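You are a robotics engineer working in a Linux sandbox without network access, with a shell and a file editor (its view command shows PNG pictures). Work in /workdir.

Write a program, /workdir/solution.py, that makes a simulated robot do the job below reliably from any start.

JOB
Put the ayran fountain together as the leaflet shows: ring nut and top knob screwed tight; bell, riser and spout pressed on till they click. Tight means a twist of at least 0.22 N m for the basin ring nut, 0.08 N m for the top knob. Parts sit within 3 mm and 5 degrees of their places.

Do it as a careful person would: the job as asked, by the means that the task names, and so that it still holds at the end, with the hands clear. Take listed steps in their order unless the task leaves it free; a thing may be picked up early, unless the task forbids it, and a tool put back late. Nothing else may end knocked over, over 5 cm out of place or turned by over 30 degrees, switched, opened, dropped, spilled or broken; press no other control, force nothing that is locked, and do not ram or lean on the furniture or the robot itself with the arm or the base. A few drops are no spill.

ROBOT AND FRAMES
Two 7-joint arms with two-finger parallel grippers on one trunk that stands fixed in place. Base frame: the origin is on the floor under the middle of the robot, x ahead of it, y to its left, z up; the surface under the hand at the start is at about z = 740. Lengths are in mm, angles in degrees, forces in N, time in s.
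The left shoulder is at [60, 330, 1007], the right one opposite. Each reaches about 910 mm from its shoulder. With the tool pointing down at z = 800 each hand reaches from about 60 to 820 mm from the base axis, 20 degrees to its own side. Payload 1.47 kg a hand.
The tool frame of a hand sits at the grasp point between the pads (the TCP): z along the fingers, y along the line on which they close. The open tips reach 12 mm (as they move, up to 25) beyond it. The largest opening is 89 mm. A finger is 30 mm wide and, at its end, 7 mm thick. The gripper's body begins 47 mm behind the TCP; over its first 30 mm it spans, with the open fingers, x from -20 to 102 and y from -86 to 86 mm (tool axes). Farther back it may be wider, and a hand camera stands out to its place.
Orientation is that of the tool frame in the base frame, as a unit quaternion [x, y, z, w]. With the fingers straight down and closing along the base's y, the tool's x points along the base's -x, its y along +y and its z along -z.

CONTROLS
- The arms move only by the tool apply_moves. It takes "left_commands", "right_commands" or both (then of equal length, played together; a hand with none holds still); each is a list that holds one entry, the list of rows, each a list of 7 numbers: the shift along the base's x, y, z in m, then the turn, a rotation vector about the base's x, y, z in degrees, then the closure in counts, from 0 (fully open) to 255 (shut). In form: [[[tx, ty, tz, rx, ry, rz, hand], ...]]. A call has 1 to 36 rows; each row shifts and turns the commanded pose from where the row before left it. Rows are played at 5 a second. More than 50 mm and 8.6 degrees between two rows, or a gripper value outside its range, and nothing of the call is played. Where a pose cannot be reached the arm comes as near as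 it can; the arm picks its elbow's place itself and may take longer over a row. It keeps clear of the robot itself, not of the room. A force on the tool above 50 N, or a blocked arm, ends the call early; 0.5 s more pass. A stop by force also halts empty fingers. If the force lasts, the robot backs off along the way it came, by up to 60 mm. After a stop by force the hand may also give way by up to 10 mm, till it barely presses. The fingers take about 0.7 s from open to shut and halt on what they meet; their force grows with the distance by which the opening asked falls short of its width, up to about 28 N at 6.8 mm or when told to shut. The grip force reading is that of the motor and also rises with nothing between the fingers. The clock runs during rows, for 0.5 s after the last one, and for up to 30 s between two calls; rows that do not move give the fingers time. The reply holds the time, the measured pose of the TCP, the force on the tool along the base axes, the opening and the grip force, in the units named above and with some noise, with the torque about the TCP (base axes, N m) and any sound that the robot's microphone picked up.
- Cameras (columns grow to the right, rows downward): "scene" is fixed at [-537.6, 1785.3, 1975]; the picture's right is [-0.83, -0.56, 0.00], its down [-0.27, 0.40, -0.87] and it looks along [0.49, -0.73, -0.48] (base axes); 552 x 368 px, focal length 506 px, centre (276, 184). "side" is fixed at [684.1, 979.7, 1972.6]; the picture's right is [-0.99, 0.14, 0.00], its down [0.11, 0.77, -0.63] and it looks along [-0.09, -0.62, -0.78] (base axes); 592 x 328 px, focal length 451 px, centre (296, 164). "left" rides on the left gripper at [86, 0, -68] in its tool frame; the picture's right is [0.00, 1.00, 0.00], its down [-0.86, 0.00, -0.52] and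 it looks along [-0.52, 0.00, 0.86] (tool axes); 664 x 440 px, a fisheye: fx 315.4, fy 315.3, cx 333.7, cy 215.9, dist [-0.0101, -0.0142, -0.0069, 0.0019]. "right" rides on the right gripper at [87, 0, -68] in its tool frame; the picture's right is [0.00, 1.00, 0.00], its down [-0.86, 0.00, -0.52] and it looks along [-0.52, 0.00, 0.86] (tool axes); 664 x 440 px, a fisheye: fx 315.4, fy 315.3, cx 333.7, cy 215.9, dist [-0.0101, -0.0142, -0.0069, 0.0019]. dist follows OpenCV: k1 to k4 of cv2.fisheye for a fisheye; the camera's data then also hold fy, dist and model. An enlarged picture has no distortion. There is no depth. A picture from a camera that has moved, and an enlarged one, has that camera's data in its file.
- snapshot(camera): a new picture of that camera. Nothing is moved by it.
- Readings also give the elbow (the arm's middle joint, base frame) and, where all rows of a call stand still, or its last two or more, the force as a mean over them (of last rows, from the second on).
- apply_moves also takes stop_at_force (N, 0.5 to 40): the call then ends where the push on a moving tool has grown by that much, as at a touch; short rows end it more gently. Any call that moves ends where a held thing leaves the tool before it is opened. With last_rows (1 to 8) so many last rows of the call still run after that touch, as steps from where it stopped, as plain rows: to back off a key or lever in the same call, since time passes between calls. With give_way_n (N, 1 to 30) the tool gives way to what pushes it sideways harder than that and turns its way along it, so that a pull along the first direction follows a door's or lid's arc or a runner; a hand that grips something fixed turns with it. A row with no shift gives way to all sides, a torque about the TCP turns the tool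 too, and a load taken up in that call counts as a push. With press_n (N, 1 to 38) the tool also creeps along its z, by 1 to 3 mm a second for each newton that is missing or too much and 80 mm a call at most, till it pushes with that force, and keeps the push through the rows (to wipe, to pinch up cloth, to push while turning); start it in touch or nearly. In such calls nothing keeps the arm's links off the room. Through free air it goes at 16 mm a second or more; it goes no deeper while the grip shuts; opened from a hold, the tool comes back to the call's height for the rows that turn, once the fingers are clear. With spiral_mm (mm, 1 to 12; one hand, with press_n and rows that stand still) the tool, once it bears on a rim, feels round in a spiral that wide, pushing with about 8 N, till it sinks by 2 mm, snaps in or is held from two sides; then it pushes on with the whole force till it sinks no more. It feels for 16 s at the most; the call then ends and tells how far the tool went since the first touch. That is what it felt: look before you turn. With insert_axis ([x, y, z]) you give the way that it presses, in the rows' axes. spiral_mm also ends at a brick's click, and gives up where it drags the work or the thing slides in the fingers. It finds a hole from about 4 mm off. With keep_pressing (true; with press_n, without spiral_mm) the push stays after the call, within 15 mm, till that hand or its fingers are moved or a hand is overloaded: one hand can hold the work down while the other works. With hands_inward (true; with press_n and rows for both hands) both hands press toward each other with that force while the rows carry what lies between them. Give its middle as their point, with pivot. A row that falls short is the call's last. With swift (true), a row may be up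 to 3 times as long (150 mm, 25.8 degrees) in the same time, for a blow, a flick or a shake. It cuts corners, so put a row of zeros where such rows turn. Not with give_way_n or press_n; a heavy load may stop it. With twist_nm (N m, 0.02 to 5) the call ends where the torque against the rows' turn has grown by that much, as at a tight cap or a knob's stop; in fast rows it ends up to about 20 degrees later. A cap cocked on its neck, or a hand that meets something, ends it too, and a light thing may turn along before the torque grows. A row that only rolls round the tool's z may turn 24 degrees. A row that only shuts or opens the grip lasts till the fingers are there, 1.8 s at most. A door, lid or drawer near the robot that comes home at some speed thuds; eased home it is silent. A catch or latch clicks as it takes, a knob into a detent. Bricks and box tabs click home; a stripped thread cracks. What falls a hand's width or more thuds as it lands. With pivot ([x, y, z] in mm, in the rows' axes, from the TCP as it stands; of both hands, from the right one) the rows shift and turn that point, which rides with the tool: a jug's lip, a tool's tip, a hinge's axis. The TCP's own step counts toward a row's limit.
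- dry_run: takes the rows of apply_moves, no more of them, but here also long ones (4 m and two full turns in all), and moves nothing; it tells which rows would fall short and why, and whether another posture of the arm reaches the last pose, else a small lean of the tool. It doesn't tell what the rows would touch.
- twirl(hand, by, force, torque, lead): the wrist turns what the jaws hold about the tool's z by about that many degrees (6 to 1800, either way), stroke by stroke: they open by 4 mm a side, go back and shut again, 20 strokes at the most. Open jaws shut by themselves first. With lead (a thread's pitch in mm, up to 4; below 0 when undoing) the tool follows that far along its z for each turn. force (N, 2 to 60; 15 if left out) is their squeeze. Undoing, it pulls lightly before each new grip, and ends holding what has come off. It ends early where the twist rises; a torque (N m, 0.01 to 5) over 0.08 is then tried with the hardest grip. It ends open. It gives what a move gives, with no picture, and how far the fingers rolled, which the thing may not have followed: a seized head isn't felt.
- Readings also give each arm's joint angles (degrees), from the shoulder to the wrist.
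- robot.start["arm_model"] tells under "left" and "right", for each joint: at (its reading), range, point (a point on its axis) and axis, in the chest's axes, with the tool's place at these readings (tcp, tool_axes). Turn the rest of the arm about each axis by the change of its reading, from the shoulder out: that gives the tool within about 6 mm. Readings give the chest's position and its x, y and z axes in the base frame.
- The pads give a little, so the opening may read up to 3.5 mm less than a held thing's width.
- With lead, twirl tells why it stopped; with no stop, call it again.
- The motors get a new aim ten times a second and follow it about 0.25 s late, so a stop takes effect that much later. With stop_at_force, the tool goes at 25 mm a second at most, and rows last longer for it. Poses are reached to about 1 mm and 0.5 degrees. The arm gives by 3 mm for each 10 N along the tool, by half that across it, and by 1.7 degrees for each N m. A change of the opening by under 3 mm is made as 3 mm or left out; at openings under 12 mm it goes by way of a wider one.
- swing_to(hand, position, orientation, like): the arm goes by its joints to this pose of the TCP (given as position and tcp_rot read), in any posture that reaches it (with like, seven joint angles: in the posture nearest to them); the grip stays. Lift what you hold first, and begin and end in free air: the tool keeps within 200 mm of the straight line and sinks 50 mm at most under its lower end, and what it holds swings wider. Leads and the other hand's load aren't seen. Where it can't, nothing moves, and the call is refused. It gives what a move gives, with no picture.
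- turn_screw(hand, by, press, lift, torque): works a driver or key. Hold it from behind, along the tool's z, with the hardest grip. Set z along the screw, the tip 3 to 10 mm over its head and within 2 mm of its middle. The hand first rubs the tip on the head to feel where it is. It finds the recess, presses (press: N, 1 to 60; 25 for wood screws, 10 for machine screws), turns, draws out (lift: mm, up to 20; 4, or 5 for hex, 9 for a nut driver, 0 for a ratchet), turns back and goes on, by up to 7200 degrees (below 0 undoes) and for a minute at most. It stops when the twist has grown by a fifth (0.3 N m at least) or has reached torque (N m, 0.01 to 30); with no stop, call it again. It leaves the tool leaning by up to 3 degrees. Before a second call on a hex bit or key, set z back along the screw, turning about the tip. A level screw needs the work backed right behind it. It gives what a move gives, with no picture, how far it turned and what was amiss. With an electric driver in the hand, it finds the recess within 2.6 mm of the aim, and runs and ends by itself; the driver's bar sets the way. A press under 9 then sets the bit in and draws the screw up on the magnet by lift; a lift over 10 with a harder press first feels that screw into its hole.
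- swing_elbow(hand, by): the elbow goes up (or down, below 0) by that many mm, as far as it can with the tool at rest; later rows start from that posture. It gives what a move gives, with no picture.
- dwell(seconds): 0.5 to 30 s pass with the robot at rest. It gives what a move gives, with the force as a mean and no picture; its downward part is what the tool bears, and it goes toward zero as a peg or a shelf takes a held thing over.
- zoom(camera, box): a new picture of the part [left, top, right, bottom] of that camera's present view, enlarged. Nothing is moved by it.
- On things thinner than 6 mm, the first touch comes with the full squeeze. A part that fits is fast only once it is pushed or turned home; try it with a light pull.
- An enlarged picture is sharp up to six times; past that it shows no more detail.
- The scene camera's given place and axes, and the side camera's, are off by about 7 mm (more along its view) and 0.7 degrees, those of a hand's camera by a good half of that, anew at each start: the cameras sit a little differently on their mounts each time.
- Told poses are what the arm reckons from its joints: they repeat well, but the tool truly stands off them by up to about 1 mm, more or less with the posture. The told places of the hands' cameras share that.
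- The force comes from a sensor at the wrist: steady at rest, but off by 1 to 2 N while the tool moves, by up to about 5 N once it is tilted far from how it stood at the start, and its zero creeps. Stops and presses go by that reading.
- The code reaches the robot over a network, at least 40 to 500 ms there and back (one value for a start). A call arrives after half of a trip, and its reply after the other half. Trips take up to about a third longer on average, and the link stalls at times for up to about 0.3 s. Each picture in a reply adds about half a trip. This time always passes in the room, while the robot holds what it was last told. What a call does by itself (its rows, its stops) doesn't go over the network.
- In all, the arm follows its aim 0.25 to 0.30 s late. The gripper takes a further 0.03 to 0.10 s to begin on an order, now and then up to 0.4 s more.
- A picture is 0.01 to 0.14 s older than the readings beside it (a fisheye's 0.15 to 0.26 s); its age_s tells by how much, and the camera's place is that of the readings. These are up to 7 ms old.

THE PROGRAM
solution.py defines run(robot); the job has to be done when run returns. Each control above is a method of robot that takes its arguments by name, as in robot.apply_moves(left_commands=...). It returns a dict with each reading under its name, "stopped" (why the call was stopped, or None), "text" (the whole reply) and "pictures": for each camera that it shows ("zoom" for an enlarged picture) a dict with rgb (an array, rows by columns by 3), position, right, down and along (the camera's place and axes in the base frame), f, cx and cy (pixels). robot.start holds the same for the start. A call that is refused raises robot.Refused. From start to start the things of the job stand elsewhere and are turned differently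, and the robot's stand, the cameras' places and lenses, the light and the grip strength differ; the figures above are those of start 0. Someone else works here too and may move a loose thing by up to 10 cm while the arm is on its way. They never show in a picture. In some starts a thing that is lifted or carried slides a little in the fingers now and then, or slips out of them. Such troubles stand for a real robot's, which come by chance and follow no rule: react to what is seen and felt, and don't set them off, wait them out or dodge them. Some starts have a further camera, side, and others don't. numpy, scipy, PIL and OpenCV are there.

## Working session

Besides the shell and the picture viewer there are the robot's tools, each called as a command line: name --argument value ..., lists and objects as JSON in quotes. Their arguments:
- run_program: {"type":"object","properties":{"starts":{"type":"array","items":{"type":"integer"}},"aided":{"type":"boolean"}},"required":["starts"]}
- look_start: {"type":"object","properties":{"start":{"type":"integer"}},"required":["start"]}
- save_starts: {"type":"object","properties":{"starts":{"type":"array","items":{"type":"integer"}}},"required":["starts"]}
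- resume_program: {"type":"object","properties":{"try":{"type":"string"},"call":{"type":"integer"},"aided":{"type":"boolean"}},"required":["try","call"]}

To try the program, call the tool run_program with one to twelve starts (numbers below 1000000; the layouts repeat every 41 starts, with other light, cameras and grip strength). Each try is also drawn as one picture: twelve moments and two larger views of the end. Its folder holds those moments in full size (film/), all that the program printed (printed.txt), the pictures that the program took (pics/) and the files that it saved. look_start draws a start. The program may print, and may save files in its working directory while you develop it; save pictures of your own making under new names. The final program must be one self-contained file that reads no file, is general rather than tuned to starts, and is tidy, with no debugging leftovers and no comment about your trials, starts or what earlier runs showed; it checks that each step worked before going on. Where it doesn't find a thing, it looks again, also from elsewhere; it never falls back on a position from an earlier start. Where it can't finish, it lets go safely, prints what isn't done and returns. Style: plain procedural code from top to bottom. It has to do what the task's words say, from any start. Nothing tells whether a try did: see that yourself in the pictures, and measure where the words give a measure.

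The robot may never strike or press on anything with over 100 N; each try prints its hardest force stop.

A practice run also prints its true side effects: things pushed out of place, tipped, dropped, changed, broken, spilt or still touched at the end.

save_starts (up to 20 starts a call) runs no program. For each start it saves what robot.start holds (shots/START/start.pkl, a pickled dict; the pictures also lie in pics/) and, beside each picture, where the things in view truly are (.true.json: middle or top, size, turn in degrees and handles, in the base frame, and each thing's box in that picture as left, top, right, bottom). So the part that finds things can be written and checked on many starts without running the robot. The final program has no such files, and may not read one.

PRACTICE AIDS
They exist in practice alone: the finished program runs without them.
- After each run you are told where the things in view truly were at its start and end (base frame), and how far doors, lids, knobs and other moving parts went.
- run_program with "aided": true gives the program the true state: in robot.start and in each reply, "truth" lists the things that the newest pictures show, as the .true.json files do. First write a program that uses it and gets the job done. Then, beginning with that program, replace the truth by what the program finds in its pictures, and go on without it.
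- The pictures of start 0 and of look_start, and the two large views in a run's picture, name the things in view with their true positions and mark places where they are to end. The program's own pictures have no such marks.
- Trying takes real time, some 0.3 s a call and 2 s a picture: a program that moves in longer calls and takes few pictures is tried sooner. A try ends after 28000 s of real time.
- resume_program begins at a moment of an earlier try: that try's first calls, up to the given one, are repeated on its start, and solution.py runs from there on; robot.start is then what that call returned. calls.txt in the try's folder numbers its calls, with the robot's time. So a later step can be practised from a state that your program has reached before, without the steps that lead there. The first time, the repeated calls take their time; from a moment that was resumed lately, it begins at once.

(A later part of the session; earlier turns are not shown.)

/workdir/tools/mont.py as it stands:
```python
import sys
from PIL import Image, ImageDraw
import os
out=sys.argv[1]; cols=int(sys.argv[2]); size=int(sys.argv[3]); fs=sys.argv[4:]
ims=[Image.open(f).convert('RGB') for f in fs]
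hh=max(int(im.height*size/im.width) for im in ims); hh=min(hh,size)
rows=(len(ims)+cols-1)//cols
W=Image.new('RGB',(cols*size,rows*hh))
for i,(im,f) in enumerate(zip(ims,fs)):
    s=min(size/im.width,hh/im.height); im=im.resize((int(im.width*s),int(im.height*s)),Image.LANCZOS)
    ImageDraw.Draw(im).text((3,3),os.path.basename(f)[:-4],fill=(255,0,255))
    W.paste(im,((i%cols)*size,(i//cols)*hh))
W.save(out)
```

```bash
cd /workdir; n=$(grep -n "== STRAY impeller" runs/052_start97/log.txt | cut -d: -f1); sed -n "$((n+1)),\$p" runs/052_start97/log.txt | grep -v "^== check" | sed -E 's/ T \[[^]]*\]//; s/ E \[[^]]*\]//; s/head pan[^/]*//' | cut -c1-200 | head -40
```

```text
>> lay_out call 175
>> relocate left impeller True call 175
>> pick left impeller True call 175
176 t544 apply l  1 [606.6, 131.9, 1022.7] F [0.3, 0.9, 0.4] w 48.8 g 0.0 J [33, 22, -17, 81, 6, 78, 112] | 
177 t548 apply l  19 [573.2, 63.8, 894.8] F [0.5, 0.9, 0.6] w 48.8 g 0.1 J [30, 24, -3, 97, 1, 59, 39] | 
178 t550 apply l  1 [573.2, 63.8, 895.0] F [0.2, 0.6, 0.3] w 48.8 g 0.1 J [30, 24, -3, 97, 1, 59, 39] | 
179 t551 apply l  4 [574.0, 64.7, 863.3] F [0.4, 0.8, 0.5] w 48.8 g 0.1 J [29, 26, -2, 99, 2, 54, 39] | 
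180 t552 apply l  3 [574.1, 63.6, 863.6] F [0.3, 0.6, 0.6] w 48.8 g 0.1 J [29, 26, -2, 99, 2, 54, 38] | 
181 t555 apply l {'stop_at_force': 6} 7 [573.2, 63.8, 835.3] F [0.1, 0.4, 0.8] w 48.8 g 0.0 J [30, 28, -2, 101, 1, 50, 39] | 
182 t556 apply l  1 [573.1, 63.8, 835.4] F [0.0, 0.6, 0.4] w 28.8 g 27.5 J [30, 28, -2, 101, 1, 50, 39] | 
183 t557 apply l  3 [573.1, 63.8, 835.4] F [0.1, 0.8, 0.5] w 28.8 g 28.0 J [30, 28, -2, 101, 1, 50, 39] | 
184 t560 apply l  12 [571.8, 63.6, 935.0] F [0.2, 0.5, 0.2] w 28.8 g 27.9 J [30, 21, -2, 95, 1, 63, 40] | 
>> set_down left call 184
185 t571 apply l  8 [579.2, 64.1, 828.9] F [-1.3, 5.7, 21.8] w 28.8 g 27.5 J [29, 29, -2, 101, 1, 48, 39] | 
!! set_down Trouble the left arm did not get there (None)
>> free_hands call 185
>> set_down left call 185
186 t580 apply l  4 [579.7, 62.6, 826.3] F [2.6, 5.5, 37.8] w 28.8 g 27.5 J [29, 30, -2, 101, 1, 48, 39] | 
!! set_down Trouble the left arm did not get there (None)
>> free_hands call 186
>> set_down left call 186
187 t590 apply l  4 [579.6, 62.6, 826.5] F [-1.6, 0.8, 3.3] w 28.8 g 27.8 J [29, 30, -2, 100, 1, 48, 40] | stops so far: 1, the hardest at 52 N / stopped in row 4 (left hand): the force on the tool pa
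!! set_down Trouble the left arm did not get there (stopped in row 4 (left hand): the force on the tool passed its limit at 52 N (the readings are from after the stop); the commanded pose is now the m
>> free_hands call 187
>> set_down left call 187
188 t600 apply l  4 [580.1, 62.5, 826.4] F [2.8, 1.8, 18.8] w 28.8 g 27.9 J [29, 30, -2, 101, 1, 48, 40] | stops so far: 1, the hardest at 52 N
!! set_down Trouble the left arm did not get there (None)
>> free_hands call 188
>> set_down left call 188
189 t610 apply l  4 [580.4, 62.3, 826.2] F [6.8, 3.0, 34.4] w 28.8 g 28.0 J [29, 30, -2, 100, 1, 48, 39] | stops so far: 1, the hardest at 52 N
!! set_down Trouble the left arm did not get there (None)
>> free_hands call 189
>> set_down left call 189
190 t621 apply l  4 [579.0, 62.5, 826.7] F [-1.4, 1.0, 2.8] w 28.8 g 27.9 J [29, 30, -2, 101, 1, 48, 40] | stops so far: 2, the hardest at 52 N / stopped in row 4 (left hand): the arm was blocked (han
!! set_down Trouble the left arm did not get there (stopped in row 4 (left hand): the arm was blocked (hand on something outside); the commanded pose is now the measured one)
```

```bash
cd /workdir; python3 tools/mont.py /tmp/m.png 4 400 $(ls runs/052_start92/o_325_* | head -2) $(ls runs/052_start103/o_474_* | head -2) $(ls runs/052_start101/o_399_* | head -2) $(ls runs/052_start97/film/* | tail -2)
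```

```text
(no output)
```

View /tmp/m.png

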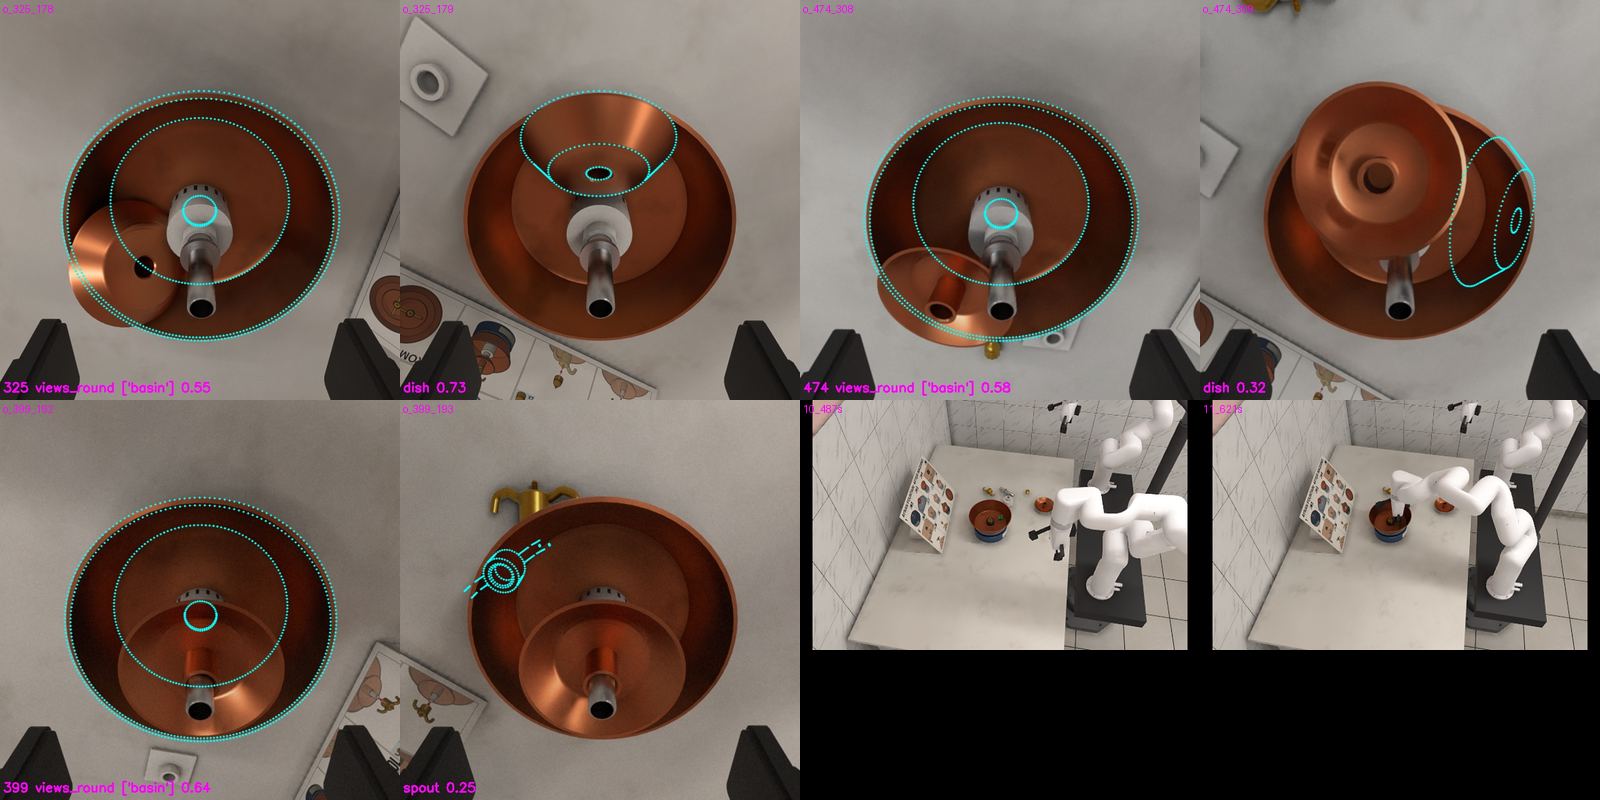

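```bash
cd /workdir; wc -l src/*.py; grep -n "^def " src/60_plan.py src/70_handle.py src/75_survey.py src/80_build.py
```

```text
  137 src/10_const.py
   95 src/20_geom.py
  158 src/30_motion.py
  263 src/40_vision.py
   50 src/50_camera.py
  315 src/60_plan.py
  270 src/70_handle.py
  140 src/75_survey.py
  301 src/80_build.py
  125 src/xlib.py
 1854 total
src/60_plan.py:2:def cloud(name):
src/60_plan.py:25:def size(name):
src/60_plan.py:30:def grounded(name, frame):
src/60_plan.py:34:def tipped(name, frame, tilt):
src/60_plan.py:41:def righted(name, frame):
src/60_plan.py:46:def settled(name, frame):
src/60_plan.py:51:def surroundings(things, without=()):
src/60_plan.py:55:def seat(name, base):
src/60_plan.py:59:def is_on(name):
src/60_plan.py:66:def gap_to_boxes(frame, boxes, points):
src/60_plan.py:74:def lowest(frame, boxes):
src/60_plan.py:78:def room(hand, frame, opening, points, sweep=0.0):
src/60_plan.py:87:def backed(frame, distance):
src/60_plan.py:91:def withdrawn(name, grip):
src/60_plan.py:96:def cover(grip, stretch, end):
src/60_plan.py:102:def pinches(name, frame, leaning):
src/60_plan.py:134:def end_pinches(name, frame):
src/60_plan.py:142:def stray_pinches(name, frame):
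src/60_plan.py:159:def righting_pinches(name, frame, leaning):
src/60_plan.py:178:def best_grip(hand, name, frame, others, leaning, near=None):
src/60_plan.py:214:def taker(name, frame):
src/60_plan.py:219:def at_turn_of(name):
src/60_plan.py:226:def is_handy(name, frame):
src/60_plan.py:233:def free_spot(hand):
src/60_plan.py:261:def choose_site():
src/60_plan.py:278:def raised(hand, frame, level):
src/60_plan.py:286:def route(hand, goal):
src/70_handle.py:2:def load_pose(hand):
src/70_handle.py:6:def grips_something(hand):
src/70_handle.py:10:def check_load(hand):
src/70_handle.py:15:def follow_route(hand, goal):
src/70_handle.py:22:def swing_over(hand, x, y):
src/70_handle.py:35:def travel(hand, goal):
src/70_handle.py:42:def park(hand):
src/70_handle.py:46:def all_but(name):
src/70_handle.py:50:def turned_guesses(name, frame, turns):
src/70_handle.py:57:def look_closely(hand, name):
src/70_handle.py:70:def look_in_hand(hand):
src/70_handle.py:90:def squeeze(hand, name, thickness):
src/70_handle.py:97:def take_up(hand, name, frame, rest, opening):
src/70_handle.py:105:def pick(hand, name, leaning):
src/70_handle.py:132:def lift(hand, rise):
src/70_handle.py:137:def let_go(hand, frame):
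src/70_handle.py:145:def set_down(hand):
src/70_handle.py:161:def easier_hand(name):
src/70_handle.py:167:def relocate(hand, name, leaning):
src/70_handle.py:175:def slide_base():
src/70_handle.py:188:def reach_to(name):
src/70_handle.py:193:def end_on(name, frame):
src/70_handle.py:199:def meeting_pose(name):
src/70_handle.py:214:def hand_over(name):
src/70_handle.py:245:def make_handy(name):
src/70_handle.py:255:def fetch(name):
src/75_survey.py:2:def coloured(view, colour):
src/75_survey.py:12:def likely_spots(view, name, level, known):
src/75_survey.py:30:def scan(view, name, spot, reach, cell):
src/75_survey.py:44:def find(hand, wide, name, level, known):
src/75_survey.py:61:def move_camera(hand, position, outward):
src/75_survey.py:68:def move_fountain(position):
src/75_survey.py:74:def views_round(bowl):
src/75_survey.py:94:def find_stray(name, bowl):
src/75_survey.py:109:def survey():
src/80_build.py:2:def look_at_host(name):
src/80_build.py:14:def look_at_shaft():
src/80_build.py:27:def seating_turn(name):
src/80_build.py:40:def line_up(name):
src/80_build.py:58:def above(place):
src/80_build.py:63:def lower(name, place):
src/80_build.py:72:def relax():
src/80_build.py:77:def press(push, **options):
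src/80_build.py:82:def set_on(name):
src/80_build.py:95:def snap_back():
src/80_build.py:109:def grip_stud(place):
src/80_build.py:118:def press_home():
src/80_build.py:130:def screw_nut(place):
src/80_build.py:146:def roll_wrist(position, roll, swivel=0):
src/80_build.py:152:def side_push():
src/80_build.py:157:def felt_axis(position, idle):
src/80_build.py:165:def touch_knob(position, roll):
src/80_build.py:182:def screw_knob(place):
src/80_build.py:209:def fasten(name, place):
src/80_build.py:220:def check_seat(name, place):
src/80_build.py:233:def mount(name):
src/80_build.py:254:def lay_out():
src/80_build.py:264:def free_hands():
src/80_build.py:273:def build():
src/80_build.py:281:def persist(work, tries):
src/80_build.py:292:def run(robot):
```

```bash
cd /workdir; cat src/70_handle.py
```

```text
# ------------------------------------------------------------------ handling
def load_pose(hand):
    return tool(hand) @ job.held[hand].hold


def grips_something(hand):
    return width(hand) > 1.2 and job.reading[hand + "_finger_force"] > 1.5


def check_load(hand):
    if hand in job.held and not grips_something(hand):
        raise Trouble("the %s slipped out of the fingers" % job.held.pop(hand).name)


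def follow_route(hand, goal):
    reply = play(hand, rows_through(hand, route(hand, goal)), 2)
    check_load(hand)
    if reply["stopped"] or apart(tool(hand), goal) > 8:
        raise Trouble("the %s arm did not get there (%s)" % (hand, reply["stopped"]))


def swing_over(hand, x, y):
    """Rise, and swing to this spot on the hand's own side with the arm in its plain posture."""
    goal = rolled(hand, np.array([x, y * SIDE[hand], 1080.0]), -Z, 0)
    if apart(tool(hand), goal) < 20:
        return
    if tool(hand)[2, 3] < 1055:
        follow_route(hand, raised(hand, tool(hand), 1070))
    try:
        swing(hand, goal, elbow_up_joints(hand, goal))
    except job.robot.Refused:
        follow_route(hand, goal)


def travel(hand, goal):
    """Go to the goal; rows that led the elbow forward over the shoulder would wind the arm up."""
    if joints(hand)[1] < -5 or abs(joints(hand)[2]) > 45:
        swing_over(hand, 580, 330)
    follow_route(hand, goal)


def park(hand):
    swing_over(hand, 300, 390)


def all_but(name):
    return [(thing, frame) for thing, frame in job.at.items() if thing not in (name, "leaflet")]


def turned_guesses(name, frame, turns):
    """The pose turned about the vertical through the thing's middle, where that makes a difference."""
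    centre = pose(middle(name, frame))
    turns = turns if lies(frame) or "rods" in THINGS[name] else [0]
    return [centre @ turn(Z, degrees) @ inverse(centre) @ frame for degrees in turns]


def look_closely(hand, name):
    """Measure a thing that should be about where it was last seen."""
    frame = job.at[name]
    view = picture_of(hand, carry(frame, cloud(name)), 14, all_but(name))
    guesses = turned_guesses(name, frame, range(-15, 16, 5))
    score, found = locate(view, model_of(name), guesses, np.eye(3), 14, (3, 3, 0.7, 0, 0, 6))
    if score < SURE and "rests" in THINGS[name]:
        score, found = best_of([(score, found), scan(view, name, np.r_[middle(name, frame)[:2], TABLE], 14, 1)])
    if score < FAIR or nearest_rest(name, found) != nearest_rest(name, frame):
        raise Trouble("the %s is not as it was" % name)
    job.at[name] = shifted(found, Z * (frame[2, 3] - found[2, 3]))


def look_in_hand(hand):
    """Measure how the part sits between the pads; tells whether it could be seen there."""
    name, hold = job.held[hand].name, job.held[hand].hold
    model, pads = model_of(name), tool(hand) @ pose(Z * (tip(width(hand)) - 8))
    if name == "gasket":
        hold = aimed(hold[:3, 3], hold[:3, 2], X)
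        model = dict(model, squash=(1, width(hand) / THINGS[name]["grip"][0], 1))
    frame, axes = tool(hand) @ hold, tool(hand)[:3, :3]
    if name == "basin":
        model = dict(model, pivot=carry(inverse(frame), pads[:3, 3]))
    view = picture_of(hand, carry(frame, cloud(name)[np.hypot(*cloud(name).T[:2]) < 75]), 10)
    guesses = [pads @ turn(Y, degrees) @ inverse(pads) @ frame for degrees in SWIVELS]
    kept = locate(view, model, [frame], view["axes"], 0, (0.7, 0.7, 0.5, 2, 2, 2), 0.35)
    slid = locate(view, model, guesses, axes[:, [0, 2, 1]], 14, (3, 1.5, 0.5, 1.5, 3, 4), 0.7)
    score, found = slid if slid[0] > kept[0] + 0.06 else kept
    if score >= FAIR:
        job.held[hand].hold = inverse(tool(hand)) @ found
    return score >= FAIR


def squeeze(hand, name, thickness):
    """Shut the fingers on the part, gently on the rubber gasket, and tell whether they hold it properly."""
    set_opening(hand, thickness - 7 if name == "gasket" else 0)
    play(hand, [], 3)
    return grips_something(hand) and -(7 if name == "gasket" else 4.5) < width(hand) - thickness < 2.5


def take_up(hand, name, frame, rest, opening):
    """Note that the hand holds the part, which can be set down as in the pose rest; the pads have centred it."""
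    hold = inverse(tool(hand)) @ frame
    if name != "basin":
        hold = shifted(hold, -Y * carry(hold, Z * np.mean(THINGS[name].get("ends", (0, height(name)))[:2]))[1])
    job.held[hand] = SimpleNamespace(name=name, hold=hold, rest=rest, opening=opening)


def pick(hand, name, leaning):
    park(other(hand))
    planned = None
    for _ in range(4):
        grip = best_grip(hand, name, job.at[name], surroundings(job.at, [name]), leaning, planned)
        if not grip:
            raise Trouble("no room to take the %s" % name)
        set_opening(hand, grip.opening)
        if planned and apart(grip.pose, planned.pose) < 6 > angle(grip.pose[:3, 0], planned.pose[:3, 0]):
            break
        planned = grip
        travel(hand, raised(hand, backed(grip.pose, 60), 0))
        if name not in job.strays:
            look_closely(hand, name)
    depth = 45 if name == "basin" else 28
    line(hand, backed(grip.pose, depth), rest=2)
    settle(hand, backed(grip.pose, depth), 0.9)
    reply = line(hand, grip.pose, step=5, stop_at_force=6)
    reached = not reply["stopped"] or apart(tool(hand), grip.pose) < 2.5
    if not (reached and squeeze(hand, name, grip.thickness)):
        set_opening(hand, grip.opening)
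        line(hand, backed(grip.pose, 60))
        raise Trouble("the fingers missed the %s" % name)
    frame = job.at.pop(name)
    take_up(hand, name, frame, grounded(name, frame) if leaning else righted(name, frame), grip.opening)


def lift(hand, rise):
    line(hand, shifted(tool(hand), Z * rise), step=10)
    check_load(hand)


def let_go(hand, frame):
    """Leave the part at this pose and draw the hand back."""
    load = job.held.pop(hand)
    job.at[load.name] = frame
    set_opening(hand, load.opening)
    line(hand, backed(tool(hand), 65), step=12, rest=2)


def set_down(hand):
    """Put the hand's load on a free spot of the table; a spot where that fails is not tried again."""
    load, spot = job.held[hand], free_spot(hand)
    job.blocked.append(spot[:3, 3])
    travel(hand, shifted(spot, 40 * Z) @ inverse(load.hold))
    seen = look_in_hand(hand)
    goal = spot @ inverse(load.hold)
    line(hand, shifted(goal, 30 * Z), step=10, rest=0)
    line(hand, shifted(goal, -2 * Z), step=3, stop_at_force=7 if load.name == "basin" else 3)
    if seen and tool(hand)[2, 3] > goal[2, 3] + 6:
        lift(hand, 50)
        raise Trouble("something lies where the %s was to go" % load.name)
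    job.blocked.pop()
    let_go(hand, settled(load.name, spot))


def easier_hand(name):
    frame, others = job.at[name], surroundings(job.at, [name])
    grips = filter(None, [best_grip(hand, name, frame, others, True) for hand in (BUILDER, HELPER)])
    return best_of([(-grip.cost - 20 * (grip.hand != taker(name, frame)), grip.hand) for grip in grips])[1] or BUILDER


def relocate(hand, name, leaning):
    pick(hand, name, leaning)
    line(hand, withdrawn(name, tool(hand)), step=10)
    job.strays.discard(name)
    check_load(hand)
    set_down(hand)


def slide_base():
    """Draw the base to the site by its post."""
    hand = easier_hand("base")
    pick(hand, "base", True)
    shift = (job.site - load_pose(hand))[:3, 3] * (1, 1, 0)
    line(hand, shifted(tool(hand), shift), step=6, rest=3)
    let_go(hand, pose((*load_pose(hand)[:2, 3], TABLE), job.site[:3, :3]))
    look_closely(hand, "base")
    if apart(job.at["base"], job.site) > 20:
        raise Trouble("the base did not slide all the way")
    job.site = job.at["base"]


def reach_to(name):
    """The height on a part down to which the builder's tips go when they take it from the helper."""
    return max(THINGS[name]["grip"][1], THINGS[name]["share"]) + 2.2


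def end_on(name, frame):
    """The builder's pose for taking the part from its top, the camera facing ahead."""
    across = frame[:3, 1] * np.sign(frame[0, 1]) if name == "spout" else X
    return aimed(carry(frame, Z * (reach_to(name) + tip(THINGS[name]["grip"][0]))), -frame[:3, 2], across)


def meeting_pose(name):
    """Where the helper holds the part out: low down, clear of everything and not over the basin."""
    hold, points = job.held[HELPER].hold, surroundings(job.at)
    options = []
    for spot in product((340, 400, 460, 520), range(-180, 181, 60), (850, 900, 960, 1020)):
        giving = aimed(spot, (0, 1, -1), np.sign(hold[0, 2]) * (Y + Z))
        taking = end_on(name, giving @ hold)
        limits = max(strain(hand, backed(frame, back))
                     for hand, frame in ((HELPER, giving), (BUILDER, taking)) for back in (0, 80))
        gap = min(room(HELPER, giving, 50, points, 70), room(BUILDER, taking, 50, points, 90))
        over_basin = np.linalg.norm(spot[:2] - job.at["base"][:2, 3]) < 150
        options.append((-100 * limits ** 2 - 10 * max(0, 25 - gap) - 0.2 * spot[2] - 40 * over_basin, giving))
    return best_of(options)[1]


def hand_over(name):
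    """Pass the part from the helper, which holds it from the side, to the builder."""
    opening = THINGS[name]["grip"][0] + 16
    travel(HELPER, meeting_pose(name))
    if not look_in_hand(HELPER):
        raise Trouble("the %s does not sit in the fingers as it should" % name)
    frame = load_pose(HELPER)
    set_opening(BUILDER, opening)
    travel(BUILDER, backed(end_on(name, frame), height(name) - reach_to(name) + 35))
    check_load(HELPER)
    view = picture_of(BUILDER, carry(frame, cloud(name)), 10)
    score, frame = locate(view, model_of(name), [frame], view["axes"], 7, (2, 2, 1, 1.5, 1.5, 1.5), 0.7)
    if score < FAIR:
        raise Trouble("the %s is not where the helper should hold it" % name)
    goal = end_on(name, frame)
    line(BUILDER, backed(goal, height(name) - reach_to(name) + 8), rest=2)
    line(BUILDER, backed(goal, 6), step=5, rest=2, stop_at_force=5)
    settle(BUILDER, backed(goal, 6), 0.7)
    line(BUILDER, goal, step=3, rest=2, stop_at_force=4)
    if apart(tool(BUILDER), goal) > 3 or not squeeze(BUILDER, name, THINGS[name]["grip"][0]):
        set_opening(BUILDER, opening)
        line(BUILDER, backed(goal, 90))
        raise Trouble("the builder missed the %s" % name)
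    del job.held[HELPER]
    take_up(BUILDER, name, frame, pose((*frame[:2, 3], TABLE)), opening)
    set_opening(HELPER, THINGS[name]["grip"][0] + 11)
    line(HELPER, backed(tool(HELPER), 70), step=12)
    check_load(BUILDER)
    park(HELPER)


def make_handy(name):
    """Move a part that is too far off or hemmed in to where it can be taken, and right it if it is upset."""
    for _ in range(2):
        if name in job.strays or not (is_on(name) or is_handy(name, job.at[name])):
            relocate(easier_hand(name), name, True)
    if upset(name, job.at[name]):
        relocate(taker(name, job.at[name]), name, False)
        make_handy(name)


def fetch(name):
    """Get the part into the builder's fingers, along the tool's axis."""
    make_handy(name)
    if lies(job.at[name]):
        pick(HELPER, name, False)
        lift(HELPER, 45)
        hand_over(name)
        if name != "knob":
            return
        # Two hands leave each other too little of the knob, so it is stood up and taken anew.
        set_down(BUILDER)
    rise = THINGS[name]["entry"] + 25 if is_on(name) else 45
    pick(BUILDER, name, False)
    lift(BUILDER, rise)
```

```bash
cd /workdir; cat src/60_plan.py
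```

```text
# ------------------------------------------------------------------ planning
def cloud(name):
    """Points all over a thing's surface, in its own frame."""
    if name in job.clouds:
        return job.clouds[name]
    if name == "leaflet":
        sheet = [y * Y + w * UP_THE_SHEET for y in np.linspace(-210, 210, 43) for w in np.linspace(0, 300, 31)]
        prop = [(x, y, z) for y in (-210, 210) for x in range(10, 191, 10) for z in range(0, min(265, 2 * x), 10)]
        points = [sheet, prop]
    else:
        corners = np.array(THINGS[name]["profile"], float)
        gap = np.clip(corners[:, 0].max() / 12, 3, 7)
        points = []
        for a, b in zip(corners, np.roll(corners, -1, 0)):
            for r, z in np.linspace(a, b, int(np.linalg.norm(b - a) / gap) + 1, endpoint=False):
                around = np.linspace(0, 2 * np.pi, 4 * int(1.5 * r / gap + 1), endpoint=False)
                points.append(np.c_[r * np.cos(around), r * np.sin(around), z + 0 * around])
        for a, b, radius in rods_of(name):
            for centre in np.linspace(a, b, int(np.linalg.norm(b - a) / gap) + 2):
                points.append(centre + radius * np.vstack([np.eye(3), -np.eye(3)]) if radius else [centre])
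    job.clouds[name] = np.vstack(points)
    return job.clouds[name]


def size(name):
    """The radius of the ball that holds the thing."""
    return np.linalg.norm(cloud(name) - Z * height(name) / 2, axis=1).max()


def grounded(name, frame):
    return shifted(frame, Z * (TABLE - carry(frame, cloud(name))[:, 2].min()))


def tipped(name, frame, tilt):
    """The pose of a part that has been tipped to this tilt about its lowest point."""
    points = carry(frame, cloud(name))
    foot = pose(points[points[:, 2].argmin()]) @ turn(Z, heading(frame[:3, 2]))
    return grounded(name, foot @ turn(Y, tilt - angle(frame[:3, 2], Z)) @ inverse(foot) @ frame)


def righted(name, frame):
    """The pose in which an upset part is let go, so that it settles nearer to upright."""
    return tipped(name, frame, nearest_rest(name, frame)[3])


def settled(name, frame):
    """Where a part that is let go at this pose comes to rest."""
    return tipped(name, frame, nearest_rest(name, frame)[1])


def surroundings(things, without=()):
    return np.vstack([(0, 0, 0)] + [carry(frame, cloud(name)) for name, frame in things.items() if name not in without])


def seat(name, base):
    return shifted(base, Z * THINGS[name]["seat"])


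def is_on(name):
    """Whether the thing was last seen upright on the fountain's axis."""
    if name not in job.at:
        return False
    return np.linalg.norm((job.at[name] - job.at["base"])[:2, 3]) < 8 and angle(job.at[name][:3, 2], Z) < 10


def gap_to_boxes(frame, boxes, points):
    """The least distance, up to 30 mm, from the points to boxes that are given in the frame."""
    local = carry(inverse(frame), points)
    local = local[((local > boxes[:, 0].min(0) - 30) & (local < boxes[:, 1].max(0) + 30)).all(1)][:, None]
    outside = np.maximum(np.maximum(boxes[:, 0] - local, local - boxes[:, 1]), 0)
    return np.sqrt((outside ** 2).sum(2).min(initial=900))


def lowest(frame, boxes):
    return frame[2, 3] + (boxes * frame[2, :3]).min(1).sum(1).min()


def room(hand, frame, opening, points, sweep=0.0):
    """The gap between the points and the arm, which comes to this pose along the tool's z."""
    boxes = hand_boxes(opening)
    boxes[:, 0, 2] -= sweep
    wrist, _, forearm, _ = posture(hand, frame[:3, 3], frame[:3, 2])
    arm = min(np.linalg.norm(points - wrist + back * forearm, axis=1).min() for back in (0, 90)) - 70
    return min(gap_to_boxes(frame, boxes, points), arm)


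def backed(frame, distance):
    return frame @ pose(-distance * Z)


def withdrawn(name, grip):
    """Where the hand goes first with the part; a stray one is drawn out the way that the hand came in."""
    return backed(grip, 100) if name in job.strays else shifted(grip, 50 * Z)


def cover(grip, stretch, end):
    """How much of the line through these points lies between the pads."""
    local = carry(inverse(grip), stretch)
    return np.linalg.norm(stretch[-1] - stretch[0]) * np.mean((np.abs(local[:, 0]) < 14) & (local[:, 2] < end - 0.8))


def pinches(name, frame, leaning):
    """Tool poses that take the thing across its axis, as (pose, thickness, length that the pads cover)."""
    thickness, low, high = THINGS[name]["grip"]
    end = tip(thickness)
    if name == "basin":
        rim = aimed((87, 0, 25), (-0.38, 0, -0.925), Y)
        return [(backed(frame @ turn(Z, yaw) @ rim @ turn(Z, flip), end), thickness, 20)
                for yaw in range(0, 360, 10) for flip in (0, 180)]
    pitches = range(-50, 51, 10) if leaning else (0,)
    if lies(frame):
        yaws, floor = heading(frame[:3, 2]) + np.array([0, 180]), TABLE + 2.5
        rolls, slides = ((0, -10, 10, -18, 18, -26, 26), range(-24, 25, 4)) if leaning else ((0,), (0,))
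        low, high = (low, high) if leaning else (THINGS[name]["share"] - 30, THINGS[name]["share"])
    else:
        yaws = heading(frame[:3, 1]) + np.arange(0, 360, 180 if name == "spout" else 15)
        floor = frame[2, 3] + low + (1.6 if leaning else 2.2)
        rolls, slides = (0,), (0, -5, 5, -9, 9, -11.5, 11.5) if leaning else (0,)
    stretch = carry(frame, np.outer(np.linspace(low, high, 24), Z))
    fingers = hand_boxes(thickness + 10)
    fingers[:, 1, 2] += end - tip(thickness + 10)
    results = []
    for yaw, roll, pitch in product(yaws, rolls, pitches):
        tilted = pose(stretch.mean(0)) @ turn(Z, yaw) @ turn(X, roll) @ turn(Y, 180 + pitch)
        for slide in slides:
            grip = tilted @ pose(slide * X)
            grip = backed(grip, (lowest(grip, fingers[[0, 1, 4, 5]]) - floor) / grip[2, 2])
            covered = cover(grip, stretch, end)
            if covered >= 3.5:
                results.append((grip, thickness, covered - 0.1 * abs(slide)))
    return results


def end_pinches(name, frame):
    """Tool poses that take a lying part along its axis, which lets the hand lean far over."""
    low, high, clear = THINGS[name]["ends"]
    grips = [frame @ turn(Z, lean) @ aimed((-clear, 0, (low + high) / 2), X, side * Y) @ pose(slide * X)
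             for lean in range(0, 360, 10) for side in (-1, 1) for slide in (0, -8, 8)]
    return [(backed(grip, tip(high - low)), high - low, 3) for grip in grips if angle(grip[:3, 2], -Z) < 56]


def stray_pinches(name, frame):
    """Tool poses that take a part however it has fallen, the finger tips staying above its lowest point."""
    thing = THINGS[name]
    holds = [thing["grip"]] + [(thickness, a[2], b[2]) for thickness, a, b in filter(None, [thing.get("purchase")])]
    turns = [frame @ turn(Z, yaw) @ turn(Y, pitch) for yaw, pitch in product(range(0, 360, 15), range(0, 360, 10))]
    results = end_pinches(name, frame) if "ends" in thing else []
    for thickness, low, high in holds:
        stretch, end = carry(frame, np.outer(np.linspace(low, high, 25), Z)), tip(thickness)
        for turned, centre, slide, depth in product([turned for turned in turns if turned[2, 2] < -0.7],
                                                    stretch[2::10], (0, -10, 10), (4, 9)):
            grip = pose(centre, turned[:3, :3]) @ pose((slide, 0, depth - end))
            results.append((grip, thickness, cover(grip, stretch, end) - 0.1 * abs(slide)))
    foot = carry(frame, cloud(name))[:, 2].min()
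    return [(grip, thickness, covered) for grip, thickness, covered in results
            if covered >= 3 and lowest(grip, hand_boxes(thickness)) > foot + 1.5]


def righting_pinches(name, frame, leaning):
    """Tool poses that take an upset part; unless they are to lean freely, they can set it down righted too."""
    thickness, *ends = THINGS[name]["purchase"]
    stretch, end = carry(frame, np.linspace(*ends, 24)), tip(thickness)
    moves = np.array([np.eye(4)] + [righted(name, frame) @ inverse(frame)] * (not leaning))
    boxes = hand_boxes(thickness + 10)
    boxes[:, 1, 2] += end - tip(thickness + 10)
    results = []
    for flip, pitch, slide in product((0, 180), range(-55, 56, 5), range(-12, 13, 4)):
        grip = pose(stretch.mean(0)) @ turn(Z, heading(frame[:3, 2]) + flip) @ turn(Y, 180 + pitch) @ pose(slide * X)
        if angle((moves @ grip)[:, :3, 2], -Z).max() < 56:
            depths = [(TABLE + 2.5 - lowest(held, boxes)) / held[2, 2] for held in moves @ grip]
            grip = backed(grip, -min(14 - end, *depths))
            covered = cover(grip, stretch, end)
            if covered >= 3.5:
                results.append((grip, thickness, covered - 0.1 * abs(slide)))
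    return results


def best_grip(hand, name, frame, others, leaning, near=None):
    """The easiest way for the hand to take the thing from among the other points, or None."""
    if name in job.strays:
        options = stray_pinches(name, frame)
    elif upset(name, frame):
        options = righting_pinches(name, frame, leaning)
    else:
        options = pinches(name, frame, leaning) + (end_pinches(name, frame) if leaning and lies(frame) else [])
    grips = np.array([grip for grip, _, _ in options]).reshape(-1, 4, 4)
    strains = np.maximum(strain(hand, grips), strain(hand, shifted(grips, 60 * Z)))
    costs = (angle(grips[:, :3, 2], -Z) + 25 * strains ** 2 + 0.03 * np.abs(roll_of(hand, grips))
             - 3 * np.minimum([covered for _, _, covered in options], 10))
    if near:
        costs += 0.3 * angle(grips[:, :3, 0], near.pose[:3, 0])
    own = carry(frame, cloud(name))
    others = others[np.linalg.norm(others - frame[:3, 3], axis=1) < 600]
    best = None
    for k in np.argsort(costs):
        grip, thickness, _ = options[k]
        if best and costs[k] >= best.cost:
            break
        if strains[k] >= 1 or gap_to_boxes(grip, hand_boxes(thickness + 9), others[::13]) < 2:
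            continue
        if name != "basin" and gap_to_boxes(grip, hand_boxes(thickness + 4), own) < 0.8:
            continue
        for spare, cost in ((20, 0), (14, 1), (9, 6)):
            boxes = hand_boxes(thickness + spare)
            gap = min(room(hand, grip, thickness + spare, others, 70),
                      room(hand, withdrawn(name, grip), thickness, others))
            cost += costs[k] + 3 * max(0, 12 - gap)
            fits = gap >= 3 and lowest(grip, boxes) > TABLE + 1 and gap_to_boxes(grip, boxes, own) > 0.8
            if fits and (not best or cost < best.cost):
                best = SimpleNamespace(hand=hand, cost=cost, pose=grip, thickness=thickness, opening=thickness + spare)
    return best


def taker(name, frame):
    """The hand that takes a part that rests like this: the nearer one rights it, the helper turns it."""
    return BUILDER if not lies(frame) or upset(name, frame) and frame[1, 3] > 0 else HELPER


def at_turn_of(name):
    """All that will be in the way when it is this part's turn, or till then."""
    things = {**job.at, **{earlier: seat(earlier, job.site) for earlier in ["base"] + ORDER[:ORDER.index(name)]}}
    track = [carry(frame, cloud("base")) for frame in np.linspace(job.at["base"], job.site, 4)]
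    return np.vstack([surroundings(things, [name]), *track[:3 * (apart(job.at["base"], job.site) > 10)]])


def is_handy(name, frame):
    """Whether a part that rests like this can be taken for its next step when its turn comes."""
    others = at_turn_of(name)
    free = cKDTree(others).query(carry(frame, cloud(name)))[0].min() > 3
    return free and best_grip(taker(name, frame), name, frame, others, False)


def free_spot(hand):
    """Where the hand should set down its load."""
    name, rest, opening = job.held[hand].name, job.held[hand].rest, job.held[hand].opening
    points = np.vstack([surroundings(job.at), at_turn_of(name), *job.blocked])
    spots = np.array(list(product(*(np.arange(low, high, 20) for low, high in job.zone.T))))
    centre = middle(name, rest) * (1, 1, 0)
    margin = cKDTree(points[:, :2]).query(spots)[0] - np.linalg.norm((carry(rest, cloud(name)) - centre)[:, :2], axis=1).max()
    spots, margin = spots[margin > 12], margin[margin > 12]
    frames = np.array([pose((*spot, 0)) @ turn(Z, yaw) @ pose(-centre) @ rest
                       for spot in spots for yaw in range(0, 360, 30)])
    grips = frames @ inverse(job.held[hand].hold)
    strains = np.maximum(strain(hand, grips), strain(hand, shifted(grips, 50 * Z)))
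    inside = np.abs(spots[:, None] - job.zone).min((1, 2))
    fall = inverse(rest) @ settled(name, rest)
    first = taker(name, rest @ fall)
    for next_hand in (first, hand):
        distance = np.linalg.norm(spots - job.shoulder[next_hand][:2], axis=1)
        costs = 40 * strains ** 2 + 0.03 * np.abs(roll_of(hand, grips)) + np.repeat(
            0.06 * np.linalg.norm(spots - centre[:2], axis=1) + 0.6 * np.maximum(0, 60 - margin)
            + 0.4 * np.maximum(0, np.abs(distance - 480) - 130) + 0.1 * np.maximum(0, 100 - inside), 12)
        for k in np.argsort(costs + 1e3 * (strains >= 0.9))[:150]:
            if strains[k] < 0.9 and room(hand, grips[k], opening, points, 70) > 8 and (
                    is_handy(name, frames[k] @ fall) if next_hand == first
                    else best_grip(hand, name, frames[k] @ fall, points, False)):
                return frames[k]
    return rest


def choose_site():
    """Where to build: on the spot if the builder reaches it, or else where the base is most easily slid."""
    base = job.at["base"]
    stretch = base[:2, 3] - job.shoulder[BUILDER][:2]
    if np.linalg.norm(stretch) < 650 or "basin" in job.built:
        return base
    shifts = grid(X, Y, 300, 15)
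    shifts = shifts[np.abs(np.linalg.norm(stretch + shifts[:, :2], axis=1) - 520) < 100]
    tracks = base[:2, 3] + shifts[:, None, :2] * np.linspace(0.1, 1, 10)[:, None]
    costs = 0.1 * np.linalg.norm(shifts, axis=1)
    for name in set(job.at) - set(job.built):
        gaps = cKDTree(carry(job.at[name], cloud(name))[:, :2]).query(tracks)[0]
        costs += (gaps.min(1) < 92) * {"stand": 1000, "leaflet": 1000, "basin": 40}.get(name, 8)
        costs += (gaps[:, -1] < 115) * 8
    return shifted(base, shifts[costs.argmin()])


def raised(hand, frame, level):
    """The pose lifted to the level, and drawn toward the shoulder as far as the arm needs."""
    frame = shifted(frame, Z * max(0, level - frame[2, 3]))
    while posture(hand, frame[:3, 3], frame[:3, 2])[1] > 638:
        frame = shifted(frame, 5 * unit((job.shoulder[hand] - frame[:3, 3]) * (1, 1, 0)))
    return frame


def route(hand, goal):
    """Poses that bring the hand and its load to the goal, well over all that lies about."""
    points = surroundings(job.at)
    tree, start, opening = cKDTree(points), tool(hand), width(hand)
    load = carry(job.held[hand].hold, cloud(job.held[hand].name)) if hand in job.held else np.zeros((1, 3))
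    load = load[::len(load) // 400 + 1]
    far = np.linalg.norm(goal[:2, 3] - start[:2, 3]) > 40
    best = (-np.inf, None)
    for level in TABLE + np.array([0, 120, 160, 200, 250, 300, 360]):
        frames, roll = [start], present_roll(hand)
        for stop in (raised(hand, start, level), raised(hand, goal, level), goal):
            if not np.allclose(stop, frames[-1], atol=0.01):
                frames += glide(hand, frames[-1], stop, roll)
                roll = roll_of(hand, stop)
        gaps = [min(room(hand, frame, opening, points),
                    tree.query(carry(frame, load), distance_upper_bound=30)[0].min()) for frame in frames]
        across = [frame for frame in frames
                  if min(np.linalg.norm(frame[:2, 3] - end[:2, 3]) for end in (start, goal)) > 15]
        over = min([min(lowest(frame, hand_boxes(opening)), carry(frame, load)[:, 2].min()) for frame in across],
                   default=np.inf) - TABLE
        worth = min(20, min(gaps) + 20 - min(20, gaps[0], gaps[-1])) - max(0, 72 - over) * far
        if worth > best[0] + 1:
            best = (worth, frames[1:], min(gaps))
        if worth > 19:
            break
    if best[2] < 1 < min(gaps[0], gaps[-1]):
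        raise Trouble("no clear way for the %s arm" % hand)
    return best[1]
```

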